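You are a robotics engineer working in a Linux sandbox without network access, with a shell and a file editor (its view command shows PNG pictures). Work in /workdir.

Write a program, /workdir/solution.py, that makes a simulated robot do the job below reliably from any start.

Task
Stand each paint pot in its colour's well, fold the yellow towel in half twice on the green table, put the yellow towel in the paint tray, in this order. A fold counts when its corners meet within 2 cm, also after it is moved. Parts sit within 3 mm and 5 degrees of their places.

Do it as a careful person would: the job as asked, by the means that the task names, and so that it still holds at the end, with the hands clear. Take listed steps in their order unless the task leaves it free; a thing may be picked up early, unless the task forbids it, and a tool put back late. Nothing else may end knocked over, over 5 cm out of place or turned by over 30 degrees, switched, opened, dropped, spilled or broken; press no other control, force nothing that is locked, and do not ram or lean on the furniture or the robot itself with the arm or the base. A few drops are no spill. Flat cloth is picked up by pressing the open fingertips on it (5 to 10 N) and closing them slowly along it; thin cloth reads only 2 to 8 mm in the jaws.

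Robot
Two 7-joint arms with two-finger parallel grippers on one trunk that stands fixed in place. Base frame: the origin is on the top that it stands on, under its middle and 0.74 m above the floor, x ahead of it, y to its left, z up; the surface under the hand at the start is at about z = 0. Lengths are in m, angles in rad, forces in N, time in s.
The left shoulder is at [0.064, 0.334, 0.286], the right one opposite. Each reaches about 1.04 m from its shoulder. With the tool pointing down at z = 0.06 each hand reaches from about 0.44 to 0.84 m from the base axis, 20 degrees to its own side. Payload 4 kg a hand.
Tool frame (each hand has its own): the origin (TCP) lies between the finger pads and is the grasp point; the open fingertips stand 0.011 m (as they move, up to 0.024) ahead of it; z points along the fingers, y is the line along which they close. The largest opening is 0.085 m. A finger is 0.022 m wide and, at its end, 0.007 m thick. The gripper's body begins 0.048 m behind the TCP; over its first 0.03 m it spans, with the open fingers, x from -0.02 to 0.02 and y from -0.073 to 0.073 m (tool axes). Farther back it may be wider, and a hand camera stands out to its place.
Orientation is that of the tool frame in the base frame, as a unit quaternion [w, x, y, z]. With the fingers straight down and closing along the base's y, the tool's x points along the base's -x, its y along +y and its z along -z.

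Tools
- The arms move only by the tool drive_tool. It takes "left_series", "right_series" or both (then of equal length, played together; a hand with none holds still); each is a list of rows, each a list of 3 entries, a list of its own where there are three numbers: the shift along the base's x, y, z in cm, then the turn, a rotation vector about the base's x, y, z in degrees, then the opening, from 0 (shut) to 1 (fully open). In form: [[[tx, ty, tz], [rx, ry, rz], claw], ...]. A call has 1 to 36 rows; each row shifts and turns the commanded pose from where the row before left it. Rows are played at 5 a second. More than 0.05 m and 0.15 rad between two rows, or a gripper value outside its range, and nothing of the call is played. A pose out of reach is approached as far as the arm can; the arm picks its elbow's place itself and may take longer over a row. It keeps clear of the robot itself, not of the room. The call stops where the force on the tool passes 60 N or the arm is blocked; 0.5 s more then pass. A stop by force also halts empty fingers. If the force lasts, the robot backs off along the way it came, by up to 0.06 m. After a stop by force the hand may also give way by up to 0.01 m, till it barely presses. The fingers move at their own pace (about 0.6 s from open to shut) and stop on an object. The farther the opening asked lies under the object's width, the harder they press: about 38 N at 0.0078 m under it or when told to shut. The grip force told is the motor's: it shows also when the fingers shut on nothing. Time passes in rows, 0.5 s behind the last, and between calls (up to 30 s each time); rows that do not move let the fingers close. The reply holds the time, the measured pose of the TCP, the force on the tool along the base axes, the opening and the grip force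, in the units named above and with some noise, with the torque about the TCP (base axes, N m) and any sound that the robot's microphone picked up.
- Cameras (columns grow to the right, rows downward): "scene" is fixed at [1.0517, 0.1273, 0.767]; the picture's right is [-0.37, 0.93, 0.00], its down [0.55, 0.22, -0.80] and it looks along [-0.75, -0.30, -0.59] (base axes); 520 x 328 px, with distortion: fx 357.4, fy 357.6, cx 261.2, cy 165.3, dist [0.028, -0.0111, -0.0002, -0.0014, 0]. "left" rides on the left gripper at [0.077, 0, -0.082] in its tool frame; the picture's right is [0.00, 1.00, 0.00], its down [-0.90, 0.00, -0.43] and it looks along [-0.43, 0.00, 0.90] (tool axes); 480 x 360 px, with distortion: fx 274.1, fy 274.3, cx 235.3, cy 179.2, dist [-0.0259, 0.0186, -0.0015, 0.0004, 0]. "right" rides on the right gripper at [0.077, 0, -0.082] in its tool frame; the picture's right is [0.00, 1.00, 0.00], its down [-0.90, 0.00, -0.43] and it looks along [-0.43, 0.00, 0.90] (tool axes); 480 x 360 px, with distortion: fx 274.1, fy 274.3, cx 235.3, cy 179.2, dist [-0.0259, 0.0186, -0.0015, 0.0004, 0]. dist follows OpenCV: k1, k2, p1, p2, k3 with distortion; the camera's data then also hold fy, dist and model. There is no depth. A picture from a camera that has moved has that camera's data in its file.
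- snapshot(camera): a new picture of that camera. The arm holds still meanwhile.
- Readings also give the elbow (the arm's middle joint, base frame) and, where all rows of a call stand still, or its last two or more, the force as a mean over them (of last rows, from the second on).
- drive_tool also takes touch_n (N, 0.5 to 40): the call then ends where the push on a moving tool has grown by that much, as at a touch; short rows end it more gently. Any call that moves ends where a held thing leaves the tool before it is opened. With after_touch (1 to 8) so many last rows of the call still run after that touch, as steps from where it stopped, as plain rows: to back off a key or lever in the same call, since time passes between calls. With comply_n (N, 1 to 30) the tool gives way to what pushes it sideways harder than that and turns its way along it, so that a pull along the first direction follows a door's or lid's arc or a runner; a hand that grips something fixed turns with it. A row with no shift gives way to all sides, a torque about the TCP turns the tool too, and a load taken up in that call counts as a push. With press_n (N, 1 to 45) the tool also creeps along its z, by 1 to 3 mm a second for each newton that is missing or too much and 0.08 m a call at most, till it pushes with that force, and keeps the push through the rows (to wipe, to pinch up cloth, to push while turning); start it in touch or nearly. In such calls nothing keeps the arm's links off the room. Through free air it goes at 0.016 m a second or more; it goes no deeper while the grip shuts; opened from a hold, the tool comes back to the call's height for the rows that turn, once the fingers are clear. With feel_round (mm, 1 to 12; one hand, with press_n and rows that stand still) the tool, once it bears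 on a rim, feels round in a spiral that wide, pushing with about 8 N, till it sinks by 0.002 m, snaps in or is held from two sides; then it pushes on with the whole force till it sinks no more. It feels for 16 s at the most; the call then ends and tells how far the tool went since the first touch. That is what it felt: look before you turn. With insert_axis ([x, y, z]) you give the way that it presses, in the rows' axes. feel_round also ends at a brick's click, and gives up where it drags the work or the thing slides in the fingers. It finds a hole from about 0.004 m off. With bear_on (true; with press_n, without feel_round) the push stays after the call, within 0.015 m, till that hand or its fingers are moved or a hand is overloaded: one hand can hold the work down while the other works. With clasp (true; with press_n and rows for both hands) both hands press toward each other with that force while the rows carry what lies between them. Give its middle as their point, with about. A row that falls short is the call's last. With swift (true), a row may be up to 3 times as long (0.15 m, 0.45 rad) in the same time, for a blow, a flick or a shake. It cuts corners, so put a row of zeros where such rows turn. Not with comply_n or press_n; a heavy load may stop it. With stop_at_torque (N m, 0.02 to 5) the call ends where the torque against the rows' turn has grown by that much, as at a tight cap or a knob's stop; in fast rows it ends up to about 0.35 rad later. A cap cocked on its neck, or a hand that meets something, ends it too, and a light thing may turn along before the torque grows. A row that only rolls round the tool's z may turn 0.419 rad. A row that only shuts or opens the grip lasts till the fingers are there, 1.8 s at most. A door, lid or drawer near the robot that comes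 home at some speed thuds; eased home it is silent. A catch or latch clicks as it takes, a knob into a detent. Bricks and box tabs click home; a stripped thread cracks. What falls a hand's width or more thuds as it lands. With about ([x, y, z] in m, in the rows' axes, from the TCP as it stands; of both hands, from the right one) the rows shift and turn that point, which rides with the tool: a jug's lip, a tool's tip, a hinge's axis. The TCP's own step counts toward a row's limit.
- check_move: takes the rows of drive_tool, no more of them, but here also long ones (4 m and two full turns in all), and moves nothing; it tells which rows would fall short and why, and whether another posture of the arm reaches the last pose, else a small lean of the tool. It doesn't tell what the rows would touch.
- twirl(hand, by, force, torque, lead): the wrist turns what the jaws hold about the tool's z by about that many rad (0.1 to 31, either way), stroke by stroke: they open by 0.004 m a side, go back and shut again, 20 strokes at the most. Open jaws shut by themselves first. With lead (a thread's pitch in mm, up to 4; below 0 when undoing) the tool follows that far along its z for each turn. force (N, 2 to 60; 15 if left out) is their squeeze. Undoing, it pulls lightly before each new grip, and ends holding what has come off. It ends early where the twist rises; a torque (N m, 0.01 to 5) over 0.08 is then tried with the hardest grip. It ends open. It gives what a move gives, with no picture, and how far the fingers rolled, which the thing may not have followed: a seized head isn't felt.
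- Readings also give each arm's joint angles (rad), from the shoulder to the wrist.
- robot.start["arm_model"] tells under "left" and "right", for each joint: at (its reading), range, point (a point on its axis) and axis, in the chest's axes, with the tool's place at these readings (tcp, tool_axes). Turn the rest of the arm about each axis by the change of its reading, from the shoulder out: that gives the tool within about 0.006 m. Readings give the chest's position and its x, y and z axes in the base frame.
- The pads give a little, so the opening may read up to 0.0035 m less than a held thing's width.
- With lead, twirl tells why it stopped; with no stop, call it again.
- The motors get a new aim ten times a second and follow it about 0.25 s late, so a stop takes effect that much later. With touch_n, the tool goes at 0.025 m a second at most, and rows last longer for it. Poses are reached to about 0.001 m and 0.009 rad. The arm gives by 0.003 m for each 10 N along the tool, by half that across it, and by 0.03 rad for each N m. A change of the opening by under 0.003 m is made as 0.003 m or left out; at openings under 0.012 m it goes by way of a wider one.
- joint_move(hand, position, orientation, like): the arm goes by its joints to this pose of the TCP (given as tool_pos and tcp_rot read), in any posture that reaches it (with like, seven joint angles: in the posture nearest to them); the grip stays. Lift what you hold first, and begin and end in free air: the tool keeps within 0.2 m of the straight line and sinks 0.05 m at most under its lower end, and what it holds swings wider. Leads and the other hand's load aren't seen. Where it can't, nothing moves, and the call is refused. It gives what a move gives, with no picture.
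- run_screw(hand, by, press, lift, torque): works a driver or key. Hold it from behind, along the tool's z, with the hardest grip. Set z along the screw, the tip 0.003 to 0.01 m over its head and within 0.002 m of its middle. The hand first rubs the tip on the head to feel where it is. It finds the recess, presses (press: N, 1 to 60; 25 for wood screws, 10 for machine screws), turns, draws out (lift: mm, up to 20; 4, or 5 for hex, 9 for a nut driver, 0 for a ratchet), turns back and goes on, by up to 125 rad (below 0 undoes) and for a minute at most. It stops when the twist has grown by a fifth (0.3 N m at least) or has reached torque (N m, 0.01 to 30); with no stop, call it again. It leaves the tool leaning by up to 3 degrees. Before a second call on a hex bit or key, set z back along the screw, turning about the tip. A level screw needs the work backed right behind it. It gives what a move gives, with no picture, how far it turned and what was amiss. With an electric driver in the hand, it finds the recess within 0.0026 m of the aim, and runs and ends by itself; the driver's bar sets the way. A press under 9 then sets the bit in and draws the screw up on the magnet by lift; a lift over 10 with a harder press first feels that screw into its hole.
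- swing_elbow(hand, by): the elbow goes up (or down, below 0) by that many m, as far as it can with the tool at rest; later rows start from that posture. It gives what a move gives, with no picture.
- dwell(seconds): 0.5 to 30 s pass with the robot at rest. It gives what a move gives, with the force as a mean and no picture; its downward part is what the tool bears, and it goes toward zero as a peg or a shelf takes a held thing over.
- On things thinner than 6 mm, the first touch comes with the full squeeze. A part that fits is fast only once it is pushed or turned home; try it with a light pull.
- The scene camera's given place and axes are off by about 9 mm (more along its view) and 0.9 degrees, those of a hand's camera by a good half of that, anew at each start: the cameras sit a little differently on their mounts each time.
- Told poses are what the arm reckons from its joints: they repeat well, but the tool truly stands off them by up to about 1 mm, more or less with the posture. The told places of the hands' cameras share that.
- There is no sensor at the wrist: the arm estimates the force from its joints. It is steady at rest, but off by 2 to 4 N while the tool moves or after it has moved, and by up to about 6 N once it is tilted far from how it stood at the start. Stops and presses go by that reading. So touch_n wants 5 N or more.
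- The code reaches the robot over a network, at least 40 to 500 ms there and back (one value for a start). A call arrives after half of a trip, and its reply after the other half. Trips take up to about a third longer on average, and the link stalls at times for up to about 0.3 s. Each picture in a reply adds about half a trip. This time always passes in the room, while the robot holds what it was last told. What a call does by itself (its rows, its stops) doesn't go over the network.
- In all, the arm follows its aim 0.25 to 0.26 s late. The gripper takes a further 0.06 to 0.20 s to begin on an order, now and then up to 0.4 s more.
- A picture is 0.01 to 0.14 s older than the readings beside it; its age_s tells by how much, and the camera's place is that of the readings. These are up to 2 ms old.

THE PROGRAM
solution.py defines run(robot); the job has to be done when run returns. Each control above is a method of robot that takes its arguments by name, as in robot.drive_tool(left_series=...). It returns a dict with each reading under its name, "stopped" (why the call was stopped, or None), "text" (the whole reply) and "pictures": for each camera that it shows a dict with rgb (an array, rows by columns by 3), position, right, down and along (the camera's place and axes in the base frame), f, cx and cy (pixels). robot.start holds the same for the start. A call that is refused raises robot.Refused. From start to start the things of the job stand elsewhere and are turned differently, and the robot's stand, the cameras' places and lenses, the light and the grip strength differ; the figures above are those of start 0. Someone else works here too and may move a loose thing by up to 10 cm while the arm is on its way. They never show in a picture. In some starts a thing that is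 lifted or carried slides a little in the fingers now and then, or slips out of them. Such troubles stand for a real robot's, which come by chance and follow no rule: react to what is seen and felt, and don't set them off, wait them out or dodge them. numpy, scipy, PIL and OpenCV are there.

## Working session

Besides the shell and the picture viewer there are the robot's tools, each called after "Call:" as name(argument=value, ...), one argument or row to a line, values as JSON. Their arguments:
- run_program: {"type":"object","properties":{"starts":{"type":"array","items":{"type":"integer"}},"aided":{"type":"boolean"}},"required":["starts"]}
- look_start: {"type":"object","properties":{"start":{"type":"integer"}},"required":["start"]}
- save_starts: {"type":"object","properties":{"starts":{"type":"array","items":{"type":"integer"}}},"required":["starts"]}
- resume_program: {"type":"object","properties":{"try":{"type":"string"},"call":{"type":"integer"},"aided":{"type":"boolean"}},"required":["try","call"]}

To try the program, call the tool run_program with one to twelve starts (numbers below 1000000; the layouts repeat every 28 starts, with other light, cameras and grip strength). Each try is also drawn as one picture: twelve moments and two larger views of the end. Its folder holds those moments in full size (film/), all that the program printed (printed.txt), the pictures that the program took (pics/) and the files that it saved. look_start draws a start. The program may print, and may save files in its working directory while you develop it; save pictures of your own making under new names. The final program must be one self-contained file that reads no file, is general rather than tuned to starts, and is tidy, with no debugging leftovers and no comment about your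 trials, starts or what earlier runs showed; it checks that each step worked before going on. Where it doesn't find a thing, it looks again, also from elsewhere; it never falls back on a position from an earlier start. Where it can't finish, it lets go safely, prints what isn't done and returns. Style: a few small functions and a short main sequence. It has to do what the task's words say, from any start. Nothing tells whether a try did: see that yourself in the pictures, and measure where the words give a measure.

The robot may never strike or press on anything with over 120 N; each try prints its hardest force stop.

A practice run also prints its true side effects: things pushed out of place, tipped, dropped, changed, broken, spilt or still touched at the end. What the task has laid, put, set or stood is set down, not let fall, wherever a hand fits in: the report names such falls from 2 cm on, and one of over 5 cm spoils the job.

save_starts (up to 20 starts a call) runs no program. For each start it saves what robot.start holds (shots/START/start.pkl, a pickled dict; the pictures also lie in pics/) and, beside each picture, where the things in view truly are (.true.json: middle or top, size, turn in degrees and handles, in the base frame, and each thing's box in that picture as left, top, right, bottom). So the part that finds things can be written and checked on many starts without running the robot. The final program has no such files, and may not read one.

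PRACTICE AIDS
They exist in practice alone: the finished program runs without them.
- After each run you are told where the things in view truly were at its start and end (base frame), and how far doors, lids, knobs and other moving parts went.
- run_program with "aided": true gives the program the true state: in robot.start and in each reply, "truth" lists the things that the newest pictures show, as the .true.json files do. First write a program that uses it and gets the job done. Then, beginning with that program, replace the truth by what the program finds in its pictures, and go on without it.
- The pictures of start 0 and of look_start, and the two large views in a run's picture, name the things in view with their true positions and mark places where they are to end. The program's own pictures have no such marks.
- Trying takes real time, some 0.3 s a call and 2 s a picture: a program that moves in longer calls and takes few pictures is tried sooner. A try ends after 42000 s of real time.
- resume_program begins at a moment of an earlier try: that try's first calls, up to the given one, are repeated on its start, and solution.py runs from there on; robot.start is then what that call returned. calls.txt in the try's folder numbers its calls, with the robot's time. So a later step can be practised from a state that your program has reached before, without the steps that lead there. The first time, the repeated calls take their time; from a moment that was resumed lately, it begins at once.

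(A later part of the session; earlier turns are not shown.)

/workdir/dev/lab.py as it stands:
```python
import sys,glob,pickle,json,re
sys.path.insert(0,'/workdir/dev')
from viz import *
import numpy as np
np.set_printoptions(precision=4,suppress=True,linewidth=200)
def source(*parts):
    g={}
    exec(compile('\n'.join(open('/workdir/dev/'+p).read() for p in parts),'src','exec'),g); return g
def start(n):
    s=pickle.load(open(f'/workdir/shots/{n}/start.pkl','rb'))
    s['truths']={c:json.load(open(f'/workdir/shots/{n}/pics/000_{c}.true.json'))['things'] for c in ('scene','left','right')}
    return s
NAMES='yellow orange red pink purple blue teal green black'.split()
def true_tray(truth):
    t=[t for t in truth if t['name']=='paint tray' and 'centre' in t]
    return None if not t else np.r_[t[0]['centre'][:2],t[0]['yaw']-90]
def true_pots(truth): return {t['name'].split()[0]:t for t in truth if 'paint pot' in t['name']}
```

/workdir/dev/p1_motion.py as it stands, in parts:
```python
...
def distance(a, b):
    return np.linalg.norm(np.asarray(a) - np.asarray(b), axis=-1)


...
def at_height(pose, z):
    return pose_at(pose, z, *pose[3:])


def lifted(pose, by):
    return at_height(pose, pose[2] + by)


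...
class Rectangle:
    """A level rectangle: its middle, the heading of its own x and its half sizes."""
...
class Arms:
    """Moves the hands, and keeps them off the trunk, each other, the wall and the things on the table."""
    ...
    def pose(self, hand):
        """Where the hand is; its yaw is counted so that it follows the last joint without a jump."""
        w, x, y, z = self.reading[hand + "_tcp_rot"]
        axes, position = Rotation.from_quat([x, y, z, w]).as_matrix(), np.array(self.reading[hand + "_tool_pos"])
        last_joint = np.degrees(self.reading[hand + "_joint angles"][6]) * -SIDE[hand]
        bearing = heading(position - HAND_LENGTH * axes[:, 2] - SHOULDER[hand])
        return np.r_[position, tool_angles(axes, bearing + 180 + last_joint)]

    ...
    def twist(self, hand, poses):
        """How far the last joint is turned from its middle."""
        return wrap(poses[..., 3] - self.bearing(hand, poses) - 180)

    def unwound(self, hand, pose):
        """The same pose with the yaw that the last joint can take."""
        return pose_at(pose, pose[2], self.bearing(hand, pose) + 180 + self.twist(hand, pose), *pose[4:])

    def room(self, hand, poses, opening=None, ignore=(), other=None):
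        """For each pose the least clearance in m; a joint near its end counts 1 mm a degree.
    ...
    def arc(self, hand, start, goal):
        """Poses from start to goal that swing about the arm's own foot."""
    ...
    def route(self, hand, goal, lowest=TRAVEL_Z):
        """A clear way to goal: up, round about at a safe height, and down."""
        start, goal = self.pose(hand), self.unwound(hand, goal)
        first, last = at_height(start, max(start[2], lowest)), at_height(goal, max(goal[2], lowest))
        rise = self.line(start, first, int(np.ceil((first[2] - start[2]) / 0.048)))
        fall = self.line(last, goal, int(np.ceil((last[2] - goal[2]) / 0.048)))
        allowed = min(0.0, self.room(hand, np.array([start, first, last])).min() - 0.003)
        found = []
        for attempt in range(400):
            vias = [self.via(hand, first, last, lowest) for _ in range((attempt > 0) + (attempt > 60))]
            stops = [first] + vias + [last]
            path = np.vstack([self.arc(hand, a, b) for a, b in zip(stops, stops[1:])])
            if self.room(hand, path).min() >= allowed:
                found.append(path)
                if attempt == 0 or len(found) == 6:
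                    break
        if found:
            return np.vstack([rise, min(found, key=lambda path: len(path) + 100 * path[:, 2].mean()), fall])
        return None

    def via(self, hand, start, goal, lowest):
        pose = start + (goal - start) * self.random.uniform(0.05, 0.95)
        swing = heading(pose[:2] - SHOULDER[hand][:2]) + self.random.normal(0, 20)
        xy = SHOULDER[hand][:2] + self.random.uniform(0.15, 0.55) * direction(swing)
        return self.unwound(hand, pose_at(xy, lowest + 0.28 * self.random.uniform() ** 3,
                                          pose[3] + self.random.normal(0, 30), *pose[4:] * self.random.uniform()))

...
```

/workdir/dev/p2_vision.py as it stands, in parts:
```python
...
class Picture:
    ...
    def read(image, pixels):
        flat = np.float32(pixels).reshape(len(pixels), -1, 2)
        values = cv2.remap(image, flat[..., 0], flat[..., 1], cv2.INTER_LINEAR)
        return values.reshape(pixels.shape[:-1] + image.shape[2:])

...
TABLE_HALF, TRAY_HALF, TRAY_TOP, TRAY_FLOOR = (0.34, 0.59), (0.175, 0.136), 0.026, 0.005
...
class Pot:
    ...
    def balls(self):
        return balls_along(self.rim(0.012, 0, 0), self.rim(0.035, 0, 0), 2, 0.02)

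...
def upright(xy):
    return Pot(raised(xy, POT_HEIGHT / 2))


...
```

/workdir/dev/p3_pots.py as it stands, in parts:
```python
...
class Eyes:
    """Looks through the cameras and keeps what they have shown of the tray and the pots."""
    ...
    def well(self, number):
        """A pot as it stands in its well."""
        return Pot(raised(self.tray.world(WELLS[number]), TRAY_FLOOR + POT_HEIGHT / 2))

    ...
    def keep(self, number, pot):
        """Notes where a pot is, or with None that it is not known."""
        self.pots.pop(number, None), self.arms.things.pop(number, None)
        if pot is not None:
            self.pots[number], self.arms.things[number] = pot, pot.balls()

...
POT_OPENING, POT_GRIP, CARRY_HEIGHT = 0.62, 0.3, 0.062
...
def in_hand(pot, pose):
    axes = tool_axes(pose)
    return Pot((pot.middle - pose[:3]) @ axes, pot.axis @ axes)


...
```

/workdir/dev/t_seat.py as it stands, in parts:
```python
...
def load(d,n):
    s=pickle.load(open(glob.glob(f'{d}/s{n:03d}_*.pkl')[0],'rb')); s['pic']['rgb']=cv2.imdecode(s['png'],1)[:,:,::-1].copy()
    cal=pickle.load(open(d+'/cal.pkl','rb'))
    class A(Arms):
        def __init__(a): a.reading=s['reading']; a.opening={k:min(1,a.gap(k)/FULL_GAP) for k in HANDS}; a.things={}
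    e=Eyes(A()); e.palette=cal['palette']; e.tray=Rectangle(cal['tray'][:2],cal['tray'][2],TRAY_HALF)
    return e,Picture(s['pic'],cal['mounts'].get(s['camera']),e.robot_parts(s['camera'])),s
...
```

```bash
cd /workdir; cat dev/hooks_towel.py; cat dev/exp12.py; cat dev/tl.py; cat dev/sv.py; cat dev/build.sh
```

```text
BENCH=None
def tc():
    t=SPY.thing('yellow towel') if SPY.truth else None
    if t is None or 'own_corners' not in t: return None
    c=np.array(t['own_corners']); return np.c_[BENCH.edge.local(c),c[:,2]]
def tshow(label):
    c=tc()
    if c is None: log('T',label,'none'); return
    d=lambda i,j:int(round(1000*distance(c[i],c[j])))
    log('T',label,'t=%.0f'%SPY.last['clock'],(1000*c).round().astype(int).tolist(),'01 32:',d(0,1),d(3,2),'03 12:',d(0,3),d(1,2),'diag',d(0,2),d(1,3),'top',SPY.thing('yellow towel')['top_z'])
def peek(label,cams=('scene',)):
    if not SPY.start.get('truth'): return
    old=SPY.tag; SPY.tag=label
    for c in cams: SPY.snapshot(camera=c)
    SPY.tag=old; tshow(label)
def _init(r,b,a,e):
    global BENCH
    BENCH=b; log('BENCH',b.edge.place(),'towel_v',b.towel_v); pickle.dump(dict(edge=b.edge.place(),mounts=e.mounts,tray=e.tray.place()),open('bench.pkl','wb'))
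hook(Bench,'__init__',_init)
def _tag(name):
    def f(*a,**k): SPY.tag=name; log('>>',name,[x for x in a if isinstance(x,(int,float))],k or '')
    return f
for _n in ('pull_apart','draw_over_edge','bring_to_edge','first_fold','second_fold','into_tray','towel_in_tray'): hook(globals(),_n,None,_tag(_n))
def _survey(o,b):
    box=o.box(); tshow('survey '+SPY.tag)
    log('OUTLINE share %.2f'%o.share,'box',box.place().round(3),(2*box.half).round(3),'folded',o.is_folded(1),o.is_folded(2),'hems %.0f'%b.hems,'over',[round(float(o.overhang(v)),3) for v in o.end(box)[:,1]+[-.025,.025]],'clean',[(int(e.yaw),bool(o.has_clean_hem(e))) for e in (best_end(o),o.box(best_end(o).yaw+180))]+[bool(o.hangs_lengthwise())] if o.share>.6 else '')
hook(Bench,'survey',_survey)
hook(Bench,'slide',lambda r,b,s:log('SLIDE',r,np.array(s)[:,[0,-1]].round(3).tolist()))
def _scoop(b,*a,**k): SPY.tag='scoop'
hook(Bench,'scoop',lambda r,b,o,i,l,*x:(log("SCOOPED",list(b.cameras.values()),b.depths.round(3),[(b.tips(h).round(3).tolist(),b.arms.gap(h)) for h in HANDS]),peek('scooped',HANDS)),_scoop)
hook(Bench,'corners_ahead',lambda r,b,w:(log('AHEAD',r[0].round(3).tolist(),r[1],'tips',[b.tips(h).round(3).tolist() for h in HANDS]),tshow('ahead'),peek('ahead')),lambda b,w:setattr(SPY,'tag','ahead'))
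hook(Bench,'release',None,lambda b,w:(log('RELEASE',w,[(b.tips(h).round(3).tolist(),b.arms.gap(h)) for h in HANDS]),peek('release',HANDS+('scene',))))
def _lead(r,b,*stops,**k):
    if abs(stops[-1][0]-0.035)<1e-9 or stops[-1][2]>0.26: peek('hang')
hook(Bench,'lead',_lead)
hook(Bench,'put_down',None,lambda b:log('PUT DOWN',traceback.format_exc()[-500:]))
hook(globals(),'towel_in_tray',lambda o,e:(log('IN TRAY',o and (round(o.share,2),o.box().place().round(3),(2*o.box().half).round(3))),tshow('tray')))
class TimeUp(BaseException): pass
CAP=[1e9]
def _cap(*a,**k):
    if SPY.last['clock']>CAP[0] or time.time()-_T0>REAL_CAP: raise TimeUp()
hook(Bench,'survey',None,_cap); hook(globals(),'move_pot',None,_cap)
_run=run
def run(robot):
    global SPY
    SPY=Spy(robot); CAP[0]=SPY.last['clock']+SIM_CAP
    try: _run(SPY)
    except TimeUp: print('time up'); log('TIMEUP')
    except Exception: log(traceback.format_exc()); print(traceback.format_exc()[-400:])
    if BENCH and tc() is not None: c=tc(); print('t=%.0f'%SPY.last['clock'],'spread %.0f'%(1000*max(distance(a,b) for a in c for b in c)))
SIM_CAP,REAL_CAP=1100,6000
import sys,re
def show(d,frm=0,to=1e9):
    t=0
    for l in open(d+'/log.txt'):
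        l=l.rstrip()
        m=re.match(r'T (.*?) t=(\d+) (\[\[.*\]\]) 01 32: (\d+) (\d+) 03 12: (\d+) (\d+) diag (\d+) (\d+) top (\S+)',l)
        if m:
            t=int(m.group(2))
            if frm<=t<=to: print(m.group(1).replace('survey ','')[:10],t,m.group(3).replace(' ','').replace('],[',' ')[2:-2],'|',*m.groups()[3:7],end=' ' if 'survey' in l else '\n')
            continue
        if not frm<=t<=to: continue
        m=re.match(r'OUTLINE share (\S+) box \[(.*?)\] \[(.*?)\] folded (\S+) (\S+) hems (\S+) over (\[.*?\]) clean ?(.*)',l)
        if m: print('| sh',m.group(1),'sz',*[int(1000*float(x)) for x in m.group(3).split()],'ov',*[int(1000*x) for x in eval(m.group(7))],m.group(8).replace('False','F').replace('True','T').replace(' ',''))
        elif re.match(r'SCOOPED|AHEAD|RELEASE|PUT DOWN|TIMEUP|IN TRAY|>> (first|second|into|bring)|\w*Mishap',l): print('  ',l.replace(', ',',')[:150])
if __name__=='__main__':
    for a in sys.argv[2:]:
        s,*r=a.split(':'); print('==',s); show('runs/%s_start%s'%(sys.argv[1],s),*map(int,r))
import sys; sys.path.insert(0,'dev')
from viz import *
def sheet(run,specs,out,n=6,res=0.002):
    ims=[]
    for sp in specs:
        s,a,b=sp.split(':')
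        P=surveys('runs/%s_start%s'%(run,s),('','pull_apart','draw_over_edge','bring_to_edge','first_fold','ahead','second_fold','into_tray','haul_in'))
        ims+=[pair_ortho(x,y,res=res) for x,y in P[int(a):int(b)]]
    cv2.imwrite(out,grid(ims,n))
if __name__=='__main__': sheet(sys.argv[1],sys.argv[3:],'viz/'+sys.argv[2]+'.png')
cd /workdir/dev; cat p1_motion.py p2_vision.py p3_pots.py p4_towel.py p5_main.py "$@" > ../solution.py
```

```bash
cd /workdir; cat dev/t_seat.py | head -50; cat dev/devlog.py; grep -n -i "orange\|pot 1\|number 1" runs/018_start40/log.txt | head -30
```

```text
from lab import *
g=source('p1_motion.py','p2_vision.py','p3_pots.py'); globals().update(g)
def load(d,n):
    s=pickle.load(open(glob.glob(f'{d}/s{n:03d}_*.pkl')[0],'rb')); s['pic']['rgb']=cv2.imdecode(s['png'],1)[:,:,::-1].copy()
    cal=pickle.load(open(d+'/cal.pkl','rb'))
    class A(Arms):
        def __init__(a): a.reading=s['reading']; a.opening={k:min(1,a.gap(k)/FULL_GAP) for k in HANDS}; a.things={}
    e=Eyes(A()); e.palette=cal['palette']; e.tray=Rectangle(cal['tray'][:2],cal['tray'][2],TRAY_HALF)
    return e,Picture(s['pic'],cal['mounts'].get(s['camera']),e.robot_parts(s['camera'])),s
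if __name__=='__main__':
    ims=[]
    for st,n in ((39,165),(90,213),(92,154)):
        e,p,s=load(f'runs/017_start{st}',n)
        im=p.data['rgb'][:,:,::-1].copy(); im[p.clear==0]//=2; ims.append(im)
    cv2.imwrite('viz/a.png',grid(ims,3))

# ---------------------------------------------------------------- DEV ONLY
import os, time, pickle, re, traceback
np.set_printoptions(precision=4,suppress=True,linewidth=200)
_T0=time.time()
try: START=int(re.search(r'start(\d+)',os.getcwd()).group(1))
except Exception: START=-1
def log(*a):
    with open('log.txt','a') as f: print(*a,file=f)
class Spy:
    """logs every call and keeps pictures with the truth"""
    def __init__(s,robot):
        s._r=robot; s.start=robot.start; s.Refused=robot.Refused; s.truth=robot.start.get('truth'); s.n=0; s.last=dict(robot.start); s.tag=''
    def __getattr__(s,name):
        def call(**kw):
            rep=getattr(s._r,name)(**kw); s.n+=1
            if rep.get('truth'): s.truth=rep['truth']
            s.last.update({k:v for k,v in rep.items() if k not in('pictures','truth')})
            if name=='snapshot':
                p=rep['pictures'][kw['camera']]
                pickle.dump(dict(pic={k:v for k,v in p.items() if k!='rgb'},png=cv2.imencode('.png',p['rgb'][:,:,::-1])[1],truth=rep.get('truth'),reading={k:v for k,v in s.last.items() if k not in ('pictures','truth','arm_model')},camera=kw['camera'],tag=s.tag),open('s%03d_%s.pkl'%(s.n,kw['camera']),'wb'))
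                log('[%d] snap'%s.n,kw['camera'],s.tag)
            elif name=='drive_tool':
                for h in HANDS:
                    if h+'_series' in kw:
                        log('[%d] t=%.1f r=%.0f'%(s.n,rep['clock'],time.time()-_T0),h[0].upper(),len(kw[h+'_series']),{k:v for k,v in kw.items() if 'series' not in k} or '',rep[h+'_tool_pos'],'F',rep[h+'_force'],'gap',rep[h+'_finger_gap'],'q',np.round(rep[h+'_joint angles'],1).tolist(),(rep['stopped'] or '')[:110],[str(v)[:120] for k,v in rep.items() if 'reach' in k or 'sound' in k or 'micro' in k] or '')
            return rep
        return call
    def thing(s,name):
        t=[t for t in s.truth if t['name']==name and 'centre' in t]
        return t[0] if t else None
    def show(s,label=''):
        t=s.thing('yellow towel')
        if t is None: log('TOWEL not in view'); return None
        c=np.array(t['own_corners'])
        log('TOWEL',label,c.tolist(),'open',t['lies_open'],'top',t['top_z'],'sides',np.round([np.linalg.norm(c[i]-c[(i+1)%4]) for i in range(4)],3),'diag',np.round([np.linalg.norm(c[0]-c[2]),np.linalg.norm(c[1]-c[3])],3),{k:v for k,v in t.items() if k not in('name','own_corners','lies_open','top_z','box','corners')})
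        return c
def true_world(arms,truth):
    tr=[t for t in truth if t['name']=='paint tray' and 'centre' in t][0]
    tray=Rectangle(tr['centre'][:2],tr['yaw']-90,[0.175,0.136])
    arms.table=Rectangle(tray.world([-0.135,-0.31]),tray.yaw,[0.34,0.59])
    for t in truth:
        if 'pot' in t['name']: arms.things[t['name']]=balls_along(t['centre'][:2]+[0.012],t['centre'][:2]+[0.033],2,0.02)
    return tray
54:NOTED [('orange', np.float64(0.9))]
255:PLAN orange (np.float64(6.1), 'left', array([ -0.154,  -0.058,   0.051, 345.   , -24.   ,   0.   ]), array([  0.569,   0.217,   0.056, 134.176, -24.   ,   0.   ]), array([0., 0., 1.]))
260:NOTED [('orange', np.float64(0.2))]
261:CONFIRM orange True [-0.1511 -0.0591  0.0235] [0. 0. 1.] true [-0.151 -0.059  0.024  0.   ]
309:SEARCH orange [-0.1552 -0.058 ]
314:INSPECT orange [-0.1552 -0.058 ] (array([-0.1529, -0.0595,  0.0225]), array([-0.0025,  0.0043,  1.    ])) true [-0.152 -0.06   0.024  0.   ]
315:MOVED orange False [-0.152 -0.06   0.024  0.   ] t=502
316:PLAN orange (np.float64(5.8), 'left', array([ -0.157,  -0.059,   0.05 ,   0.   , -24.141,   0.   ]), array([  0.568,   0.218,   0.056, 134.484, -24.   ,   0.   ]), array([0., 0., 1.]))
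322:NOTED [('orange', np.float64(2.4))]
323:CONFIRM orange True [-0.1505 -0.0582  0.0235] [0. 0. 1.] true [-0.152 -0.06   0.024  0.   ]
377:SEARCH orange [-0.1563 -0.0581]
382:INSPECT orange [-0.1563 -0.0581] (array([-0.1539, -0.0587,  0.0227]), array([-0.0021,  0.0029,  1.    ])) true [-0.153 -0.059  0.024  0.   ]
383:MOVED orange False [-0.153 -0.059  0.024  0.   ] t=675
410:PLAN orange (np.float64(5.8), 'left', array([ -0.158,  -0.059,   0.05 ,   0.   , -24.122,   0.   ]), array([  0.571,   0.217,   0.056, 133.618, -24.   ,   0.   ]), array([0., 0., 1.]))
412:MOVED orange False [-0.153 -0.059  0.024  0.   ] t=729
413:PLAN orange (np.float64(5.8), 'left', array([ -0.158,  -0.059,   0.05 ,   0.   , -24.122,   0.   ]), array([  0.571,   0.217,   0.056, 133.618, -24.   ,   0.   ]), array([0., 0., 1.]))
417:NOTED [('orange', np.float64(0.5))]
418:CONFIRM orange True [-0.1527 -0.0586  0.0235] [0. 0. 1.] true [-0.153 -0.059  0.024  0.   ]
470:SEARCH orange [-0.156  -0.0577]
475:INSPECT orange [-0.156  -0.0577] (array([-0.154 , -0.0585,  0.0229]), array([-0.0103,  0.0006,  0.9999])) true [-0.153 -0.058  0.024  0.   ]
476:MOVED orange False [-0.153 -0.058  0.024  0.   ] t=859
477:PLAN orange (np.float64(5.9), 'left', array([ -0.158,  -0.059,   0.05 ,   0.   , -24.588,   0.   ]), array([  0.567,   0.217,   0.056, 134.105, -24.   ,   0.   ]), array([0., 0., 1.]))
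481:NOTED [('orange', np.float64(1.4))]
482:CONFIRM orange True [-0.152  -0.0571  0.0235] [0. 0. 1.] true [-0.153 -0.058  0.024  0.   ]
536:SEARCH orange [-0.1562 -0.0573]
541:INSPECT orange [-0.1562 -0.0573] (array([-0.1542, -0.0572,  0.0228]), array([-0.0066,  0.0018,  1.    ])) true [-0.154 -0.057  0.024  0.   ]
542:MOVED orange False [-0.154 -0.057  0.024  0.   ] t=1021
543:PLAN orange (np.float64(5.8), 'left', array([ -0.158,  -0.057,   0.05 ,   0.   , -24.376,   0.   ]), array([  0.568,   0.218,   0.056, 134.282, -24.   ,   0.   ]), array([0., 0., 1.]))
549:NOTED [('orange', np.float64(3.0))]
550:CONFIRM orange True [-0.1512 -0.0561  0.0235] [0. 0. 1.] true [-0.154 -0.057  0.024  0.   ]
```

```bash
cd /workdir; sed -n 250,275p runs/018_start40/log.txt | cut -c1-220; sed -n 408,413p runs/018_start40/log.txt | cut -c1-200; cat dev/lab.py | head -40; python3 - <<'E'
import pickle
c=pickle.load(open('/workdir/runs/018_start40/cal.pkl','rb')); print({k:(v if k!='palette' else '') for k,v in c.items()})
E
```

```text
  edges 3 [  0.5592   0.372  -45.824 ] share 0.99 161
TRAY True [  0.5592   0.372  -45.824 ]
  seat score 0.62 [0.5401 0.2466 0.0285]
SEATED [6] True [0, 1, 2, 3, 4, 5, 6]
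MOVED red True [0.541 0.246 0.029 0.   ] t=346
PLAN orange (np.float64(6.1), 'left', array([ -0.154,  -0.058,   0.051, 345.   , -24.   ,   0.   ]), array([  0.569,   0.217,   0.056, 134.176, -24.   ,   0.   ]), array([0., 0., 1.]))
[143] t=354.1 r=1096 L 14  [0.2718, 0.5828, 0.2794] F [1.2, 0.8, 0.3] gap 0.0524 q [-0.4, 0.1, 0.5, 1.9, -0.0, 1.2, 0.1]  
[145] t=366.2 r=1133 L 36  [-0.0762, 0.1019, 0.1994] F [0.9, 1.5, 0.3] gap 0.0524 q [0.2, -0.4, -1.7, 2.1, -0.2, 1.0, 1.4]  
[146] t=368.5 r=1142 L 8  [-0.1545, -0.0589, 0.1128] F [2.5, 1.4, -0.2] gap 0.0524 q [-0.3, -0.9, -2.1, 1.6, -0.4, 1.1, 1.6]  
[147] snap left 
NOTED [('orange', np.float64(0.2))]
CONFIRM orange True [-0.1511 -0.0591  0.0235] [0. 0. 1.] true [-0.151 -0.059  0.024  0.   ]
[148] t=369.9 r=1149 L 2  [-0.1549, -0.0579, 0.0804] F [2.9, 2.8, 0.4] gap 0.0524 q [-0.3, -1.0, -2.1, 1.7, -0.4, 1.0, 1.6]  
[149] t=371.7 r=1155 L 6 {'touch_n': 10} [-0.1548, -0.0578, 0.051] F [2.4, 0.7, 2.1] gap 0.0524 q [-0.3, -1.0, -2.2, 1.7, -0.5, 0.9, 1.6]  
[150] t=373.3 r=1162 L 1  [-0.1549, -0.058, 0.0512] F [2.4, 0.4, 2.5] gap 0.0332 q [-0.3, -1.0, -2.2, 1.7, -0.5, 0.9, 1.6]  
[151] t=376.2 r=1177 L 4  [-0.1549, -0.0578, 0.0814] F [1.5, 0.1, 0.9] gap 0.0332 q [-0.3, -1.0, -2.1, 1.7, -0.4, 1.0, 1.6]  
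[152] t=377.2 r=1182 L 2  [-0.1549, -0.0579, 0.0624] F [1.3, -0.5, 0.1] gap 0.0332 q [-0.3, -1.0, -2.2, 1.7, -0.4, 1.0, 1.6]  
[153] t=378.1 r=1186 L 1  [-0.1547, -0.0579, 0.0606] F [0.9, -0.2, 0.2] gap 0.0332 q [-0.3, -1.0, -2.2, 1.7, -0.4, 1.0, 1.6]  
[154] t=379.3 r=1191 L 3 {'touch_n': 10} [-0.1559, -0.0587, 0.0511] F [-0.5, 1.0, 5.4] gap 0.0332 q [-0.3, -1.0, -2.2, 1.7, -0.5, 0.9, 1.6]  
LOWER True [ -0.1549  -0.058    0.0512 -15.1183 -24.3045   0.3178] [-0.001  -0.0007 -0.0001  0.0335  0.2074 -0.1542]
[155] t=380.9 r=1199 L 1  [-0.1559, -0.0586, 0.051] F [0.4, 0.8, 0.5] gap 0.0524 q [-0.3, -1.0, -2.2, 1.7, -0.5, 0.9, 1.6]  
[156] t=382.2 r=1204 L 3  [-0.1552, -0.058, 0.1113] F [2.0, 0.7, 0.7] gap 0.0524 q [-0.3, -0.9, -2.1, 1.6, -0.4, 1.1, 1.6]  
[158] t=406.3 r=1288 L 36  [0.2718, 0.5831, 0.2804] F [0.7, 1.5, -0.1] gap 0.0524 q [0.3, 0.3, 1.5, 1.9, -0.3, 1.3, 0.4]  
[160] t=415.8 r=1317 L 21  [0.4826, 0.3361, 0.2476] F [2.4, 1.8, 0.3] gap 0.0853 q [-0.5, 0.4, -0.6, 1.6, 0.3, 1.2, 1.6]  
[161] snap left 
  edges 3 [  0.5593   0.3712 -45.791 ] share 0.99 194
SEATED [8] True [0, 1, 2, 3, 4, 5, 6, 8]
MOVED yellow True [0.594 0.192 0.029 0.   ] t=719
PLAN orange (np.float64(5.8), 'left', array([ -0.158,  -0.059,   0.05 ,   0.   , -24.122,   0.   ]), array([  0.571,   0.217,   0.056, 133.618, -24.   ,   0.   ]), array([0., 0., 1.]))
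[243] t=727.0 r=2218 L 16  [0.2709, 0.5831, 0.2802] F [3.3, 1.1, 3.4] gap 0.0524 q [-0.4, 0.1, 0.5, 1.9, -0.0, 1.2, 0.1]  
MOVED orange False [-0.153 -0.059  0.024  0.   ] t=729
PLAN orange (np.float64(5.8), 'left', array([ -0.158,  -0.059,   0.05 ,   0.   , -24.122,   0.   ]), array([  0.571,   0.217,   0.056, 133.618, -24.   ,   0.   ]), array([0., 0., 1.]))
import sys,glob,pickle,json,re
sys.path.insert(0,'/workdir/dev')
from viz import *
import numpy as np
np.set_printoptions(precision=4,suppress=True,linewidth=200)
def source(*parts):
    g={}
    exec(compile('\n'.join(open('/workdir/dev/'+p).read() for p in parts),'src','exec'),g); return g
def start(n):
    s=pickle.load(open(f'/workdir/shots/{n}/start.pkl','rb'))
    s['truths']={c:json.load(open(f'/workdir/shots/{n}/pics/000_{c}.true.json'))['things'] for c in ('scene','left','right')}
    return s
NAMES='yellow orange red pink purple blue teal green black'.split()
def true_tray(truth):
    t=[t for t in truth if t['name']=='paint tray' and 'centre' in t]
    return None if not t else np.r_[t[0]['centre'][:2],t[0]['yaw']-90]
def true_pots(truth): return {t['name'].split()[0]:t for t in truth if 'paint pot' in t['name']}
{'mounts': {'left': array([ 0.00095678, -0.00566197,  0.00737874,  0.00158937,  0.00333535,
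        0.00444742]), 'right': array([-0.00253247, -0.00194493, -0.00061389,  0.0021019 ,  0.00632834,
        0.00053569]), 'scene': array([0., 0., 0., 0., 0., 0.])}, 'palette': '', 'tray': array([  0.55912972,   0.37141612, -46.47782192]), 'table': array([  0.27190344,   0.26070725, -45.18964157])}
```

```bash
cd /workdir; cat > dev/t_route.py <<'E'
from lab import *
import time
g=source('p1_motion.py','p2_vision.py','p3_pots.py'); globals().update(g)
s=pickle.load(open('runs/018_start40/s147_left.pkl','rb')); cal=pickle.load(open('runs/018_start40/cal.pkl','rb'))
class R: start=s['reading']
a=Arms(R); a.table=Rectangle(cal['table'][:2],cal['table'][2],TABLE_HALF)
e=Eyes(a); e.tray=Rectangle(cal['tray'][:2],cal['tray'][2],TRAY_HALF)
for n in range(7): e.keep(n,e.well(n))
pot=upright([-0.1511,-0.0591])
start=a.pose('left'); start[2]=0.0512
a.pose=lambda h,old=a.pose: start.copy() if h=='left' else old(h)
held=in_hand(pot,start); a.load['left']=held.balls(); a.opening['left']=POT_GRIP
put=np.array([0.569,0.217,0.056,134.176,-24,0]); hover=lifted(put,CARRY_HEIGHT)+np.r_[0.055*e.tray.axes[1],0,0,0,0]
print(start,a.unwound('left',hover),a.twist('left',start),a.twist('left',hover),a.pose('right'))
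for z in (0.05,0.08,0.118,0.16,0.2,0.3): print(z,a.room('left',at_height(start,z)))
for k in range(8):
    t=time.time(); p=a.route('left',hover,hover[2]); print(None if p is None else len(p),'%.1f'%(time.time()-t))
E
python3 dev/t_route.py
```

```text
[ -0.1545  -0.0589   0.0512 -15.0392 -23.977    0.0223] [  0.6089   0.2549   0.118  134.176  -24.       0.    ] -61.72577362031207 -31.25883797408477 [  0.2001  -0.6278   0.2818 115.4165   0.3621  -0.5   ]
0.05 [0.0198]
0.08 [0.0211]
0.118 [0.0249]
0.16 [0.0221]
0.2 [0.0206]
0.3 [0.0123]
None 1.4
None 1.3
None 1.3
30 1.2
34 1.2
42 1.3
None 1.3
None 1.3
```

```bash
cd /workdir; cp dev/p1_motion.py dev/p1_v018.py; cp dev/p3_pots.py dev/p3_v018.py; cp dev/p4_towel.py dev/p4_v018.py; python3 - <<'E'
p='dev/p1_motion.py'; s=open(p).read()
old=s[s.index("        found = []\n        for attempt in range(400):"):s.index("    def via(self")]
new='''        found, trees = [np.vstack([first, self.arc(hand, first, last)])], ([first[None]], [last[None]])
        if self.room(hand, found[0]).min() < allowed:
            found = []
            for attempt in range(500):
                via = self.via(hand, first, last, lowest)
                out, back = [self.grow(hand, tree, via, allowed) for tree in trees]
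                if out is not None and back is not None:
                    found.append(np.vstack([out, back[-2::-1]]))
                if len(found) * attempt > 150:
                    break
        if found:
            return np.vstack([rise, min(found, key=lambda path: len(path) + 100 * path[:, 2].mean())[1:], fall])
        return None

    def grow(self, hand, tree, via, allowed):
        """Leads the tree's root, else the path in it that ends nearest, on to via; None where that is not clear."""
        nearest = min(tree, key=lambda path: distance(path[-1, :4] / [1, 1, 1, 400], via[:4] / [1, 1, 1, 400]))
        for stem in tree[:1] + [nearest] * (nearest is not tree[0]):
            leg = self.arc(hand, stem[-1], via)
            if self.room(hand, leg).min() >= allowed:
                tree.append(np.vstack([stem, leg]))
                return tree[-1]
        return None

'''
s=s.replace(old,new); open(p,'w').write(s)
E
python3 dev/t_route.py | tail -8
```

```text
32 0.6
36 0.2
35 0.4
36 0.3
36 0.2
30 0.3
35 0.5
35 0.2
```

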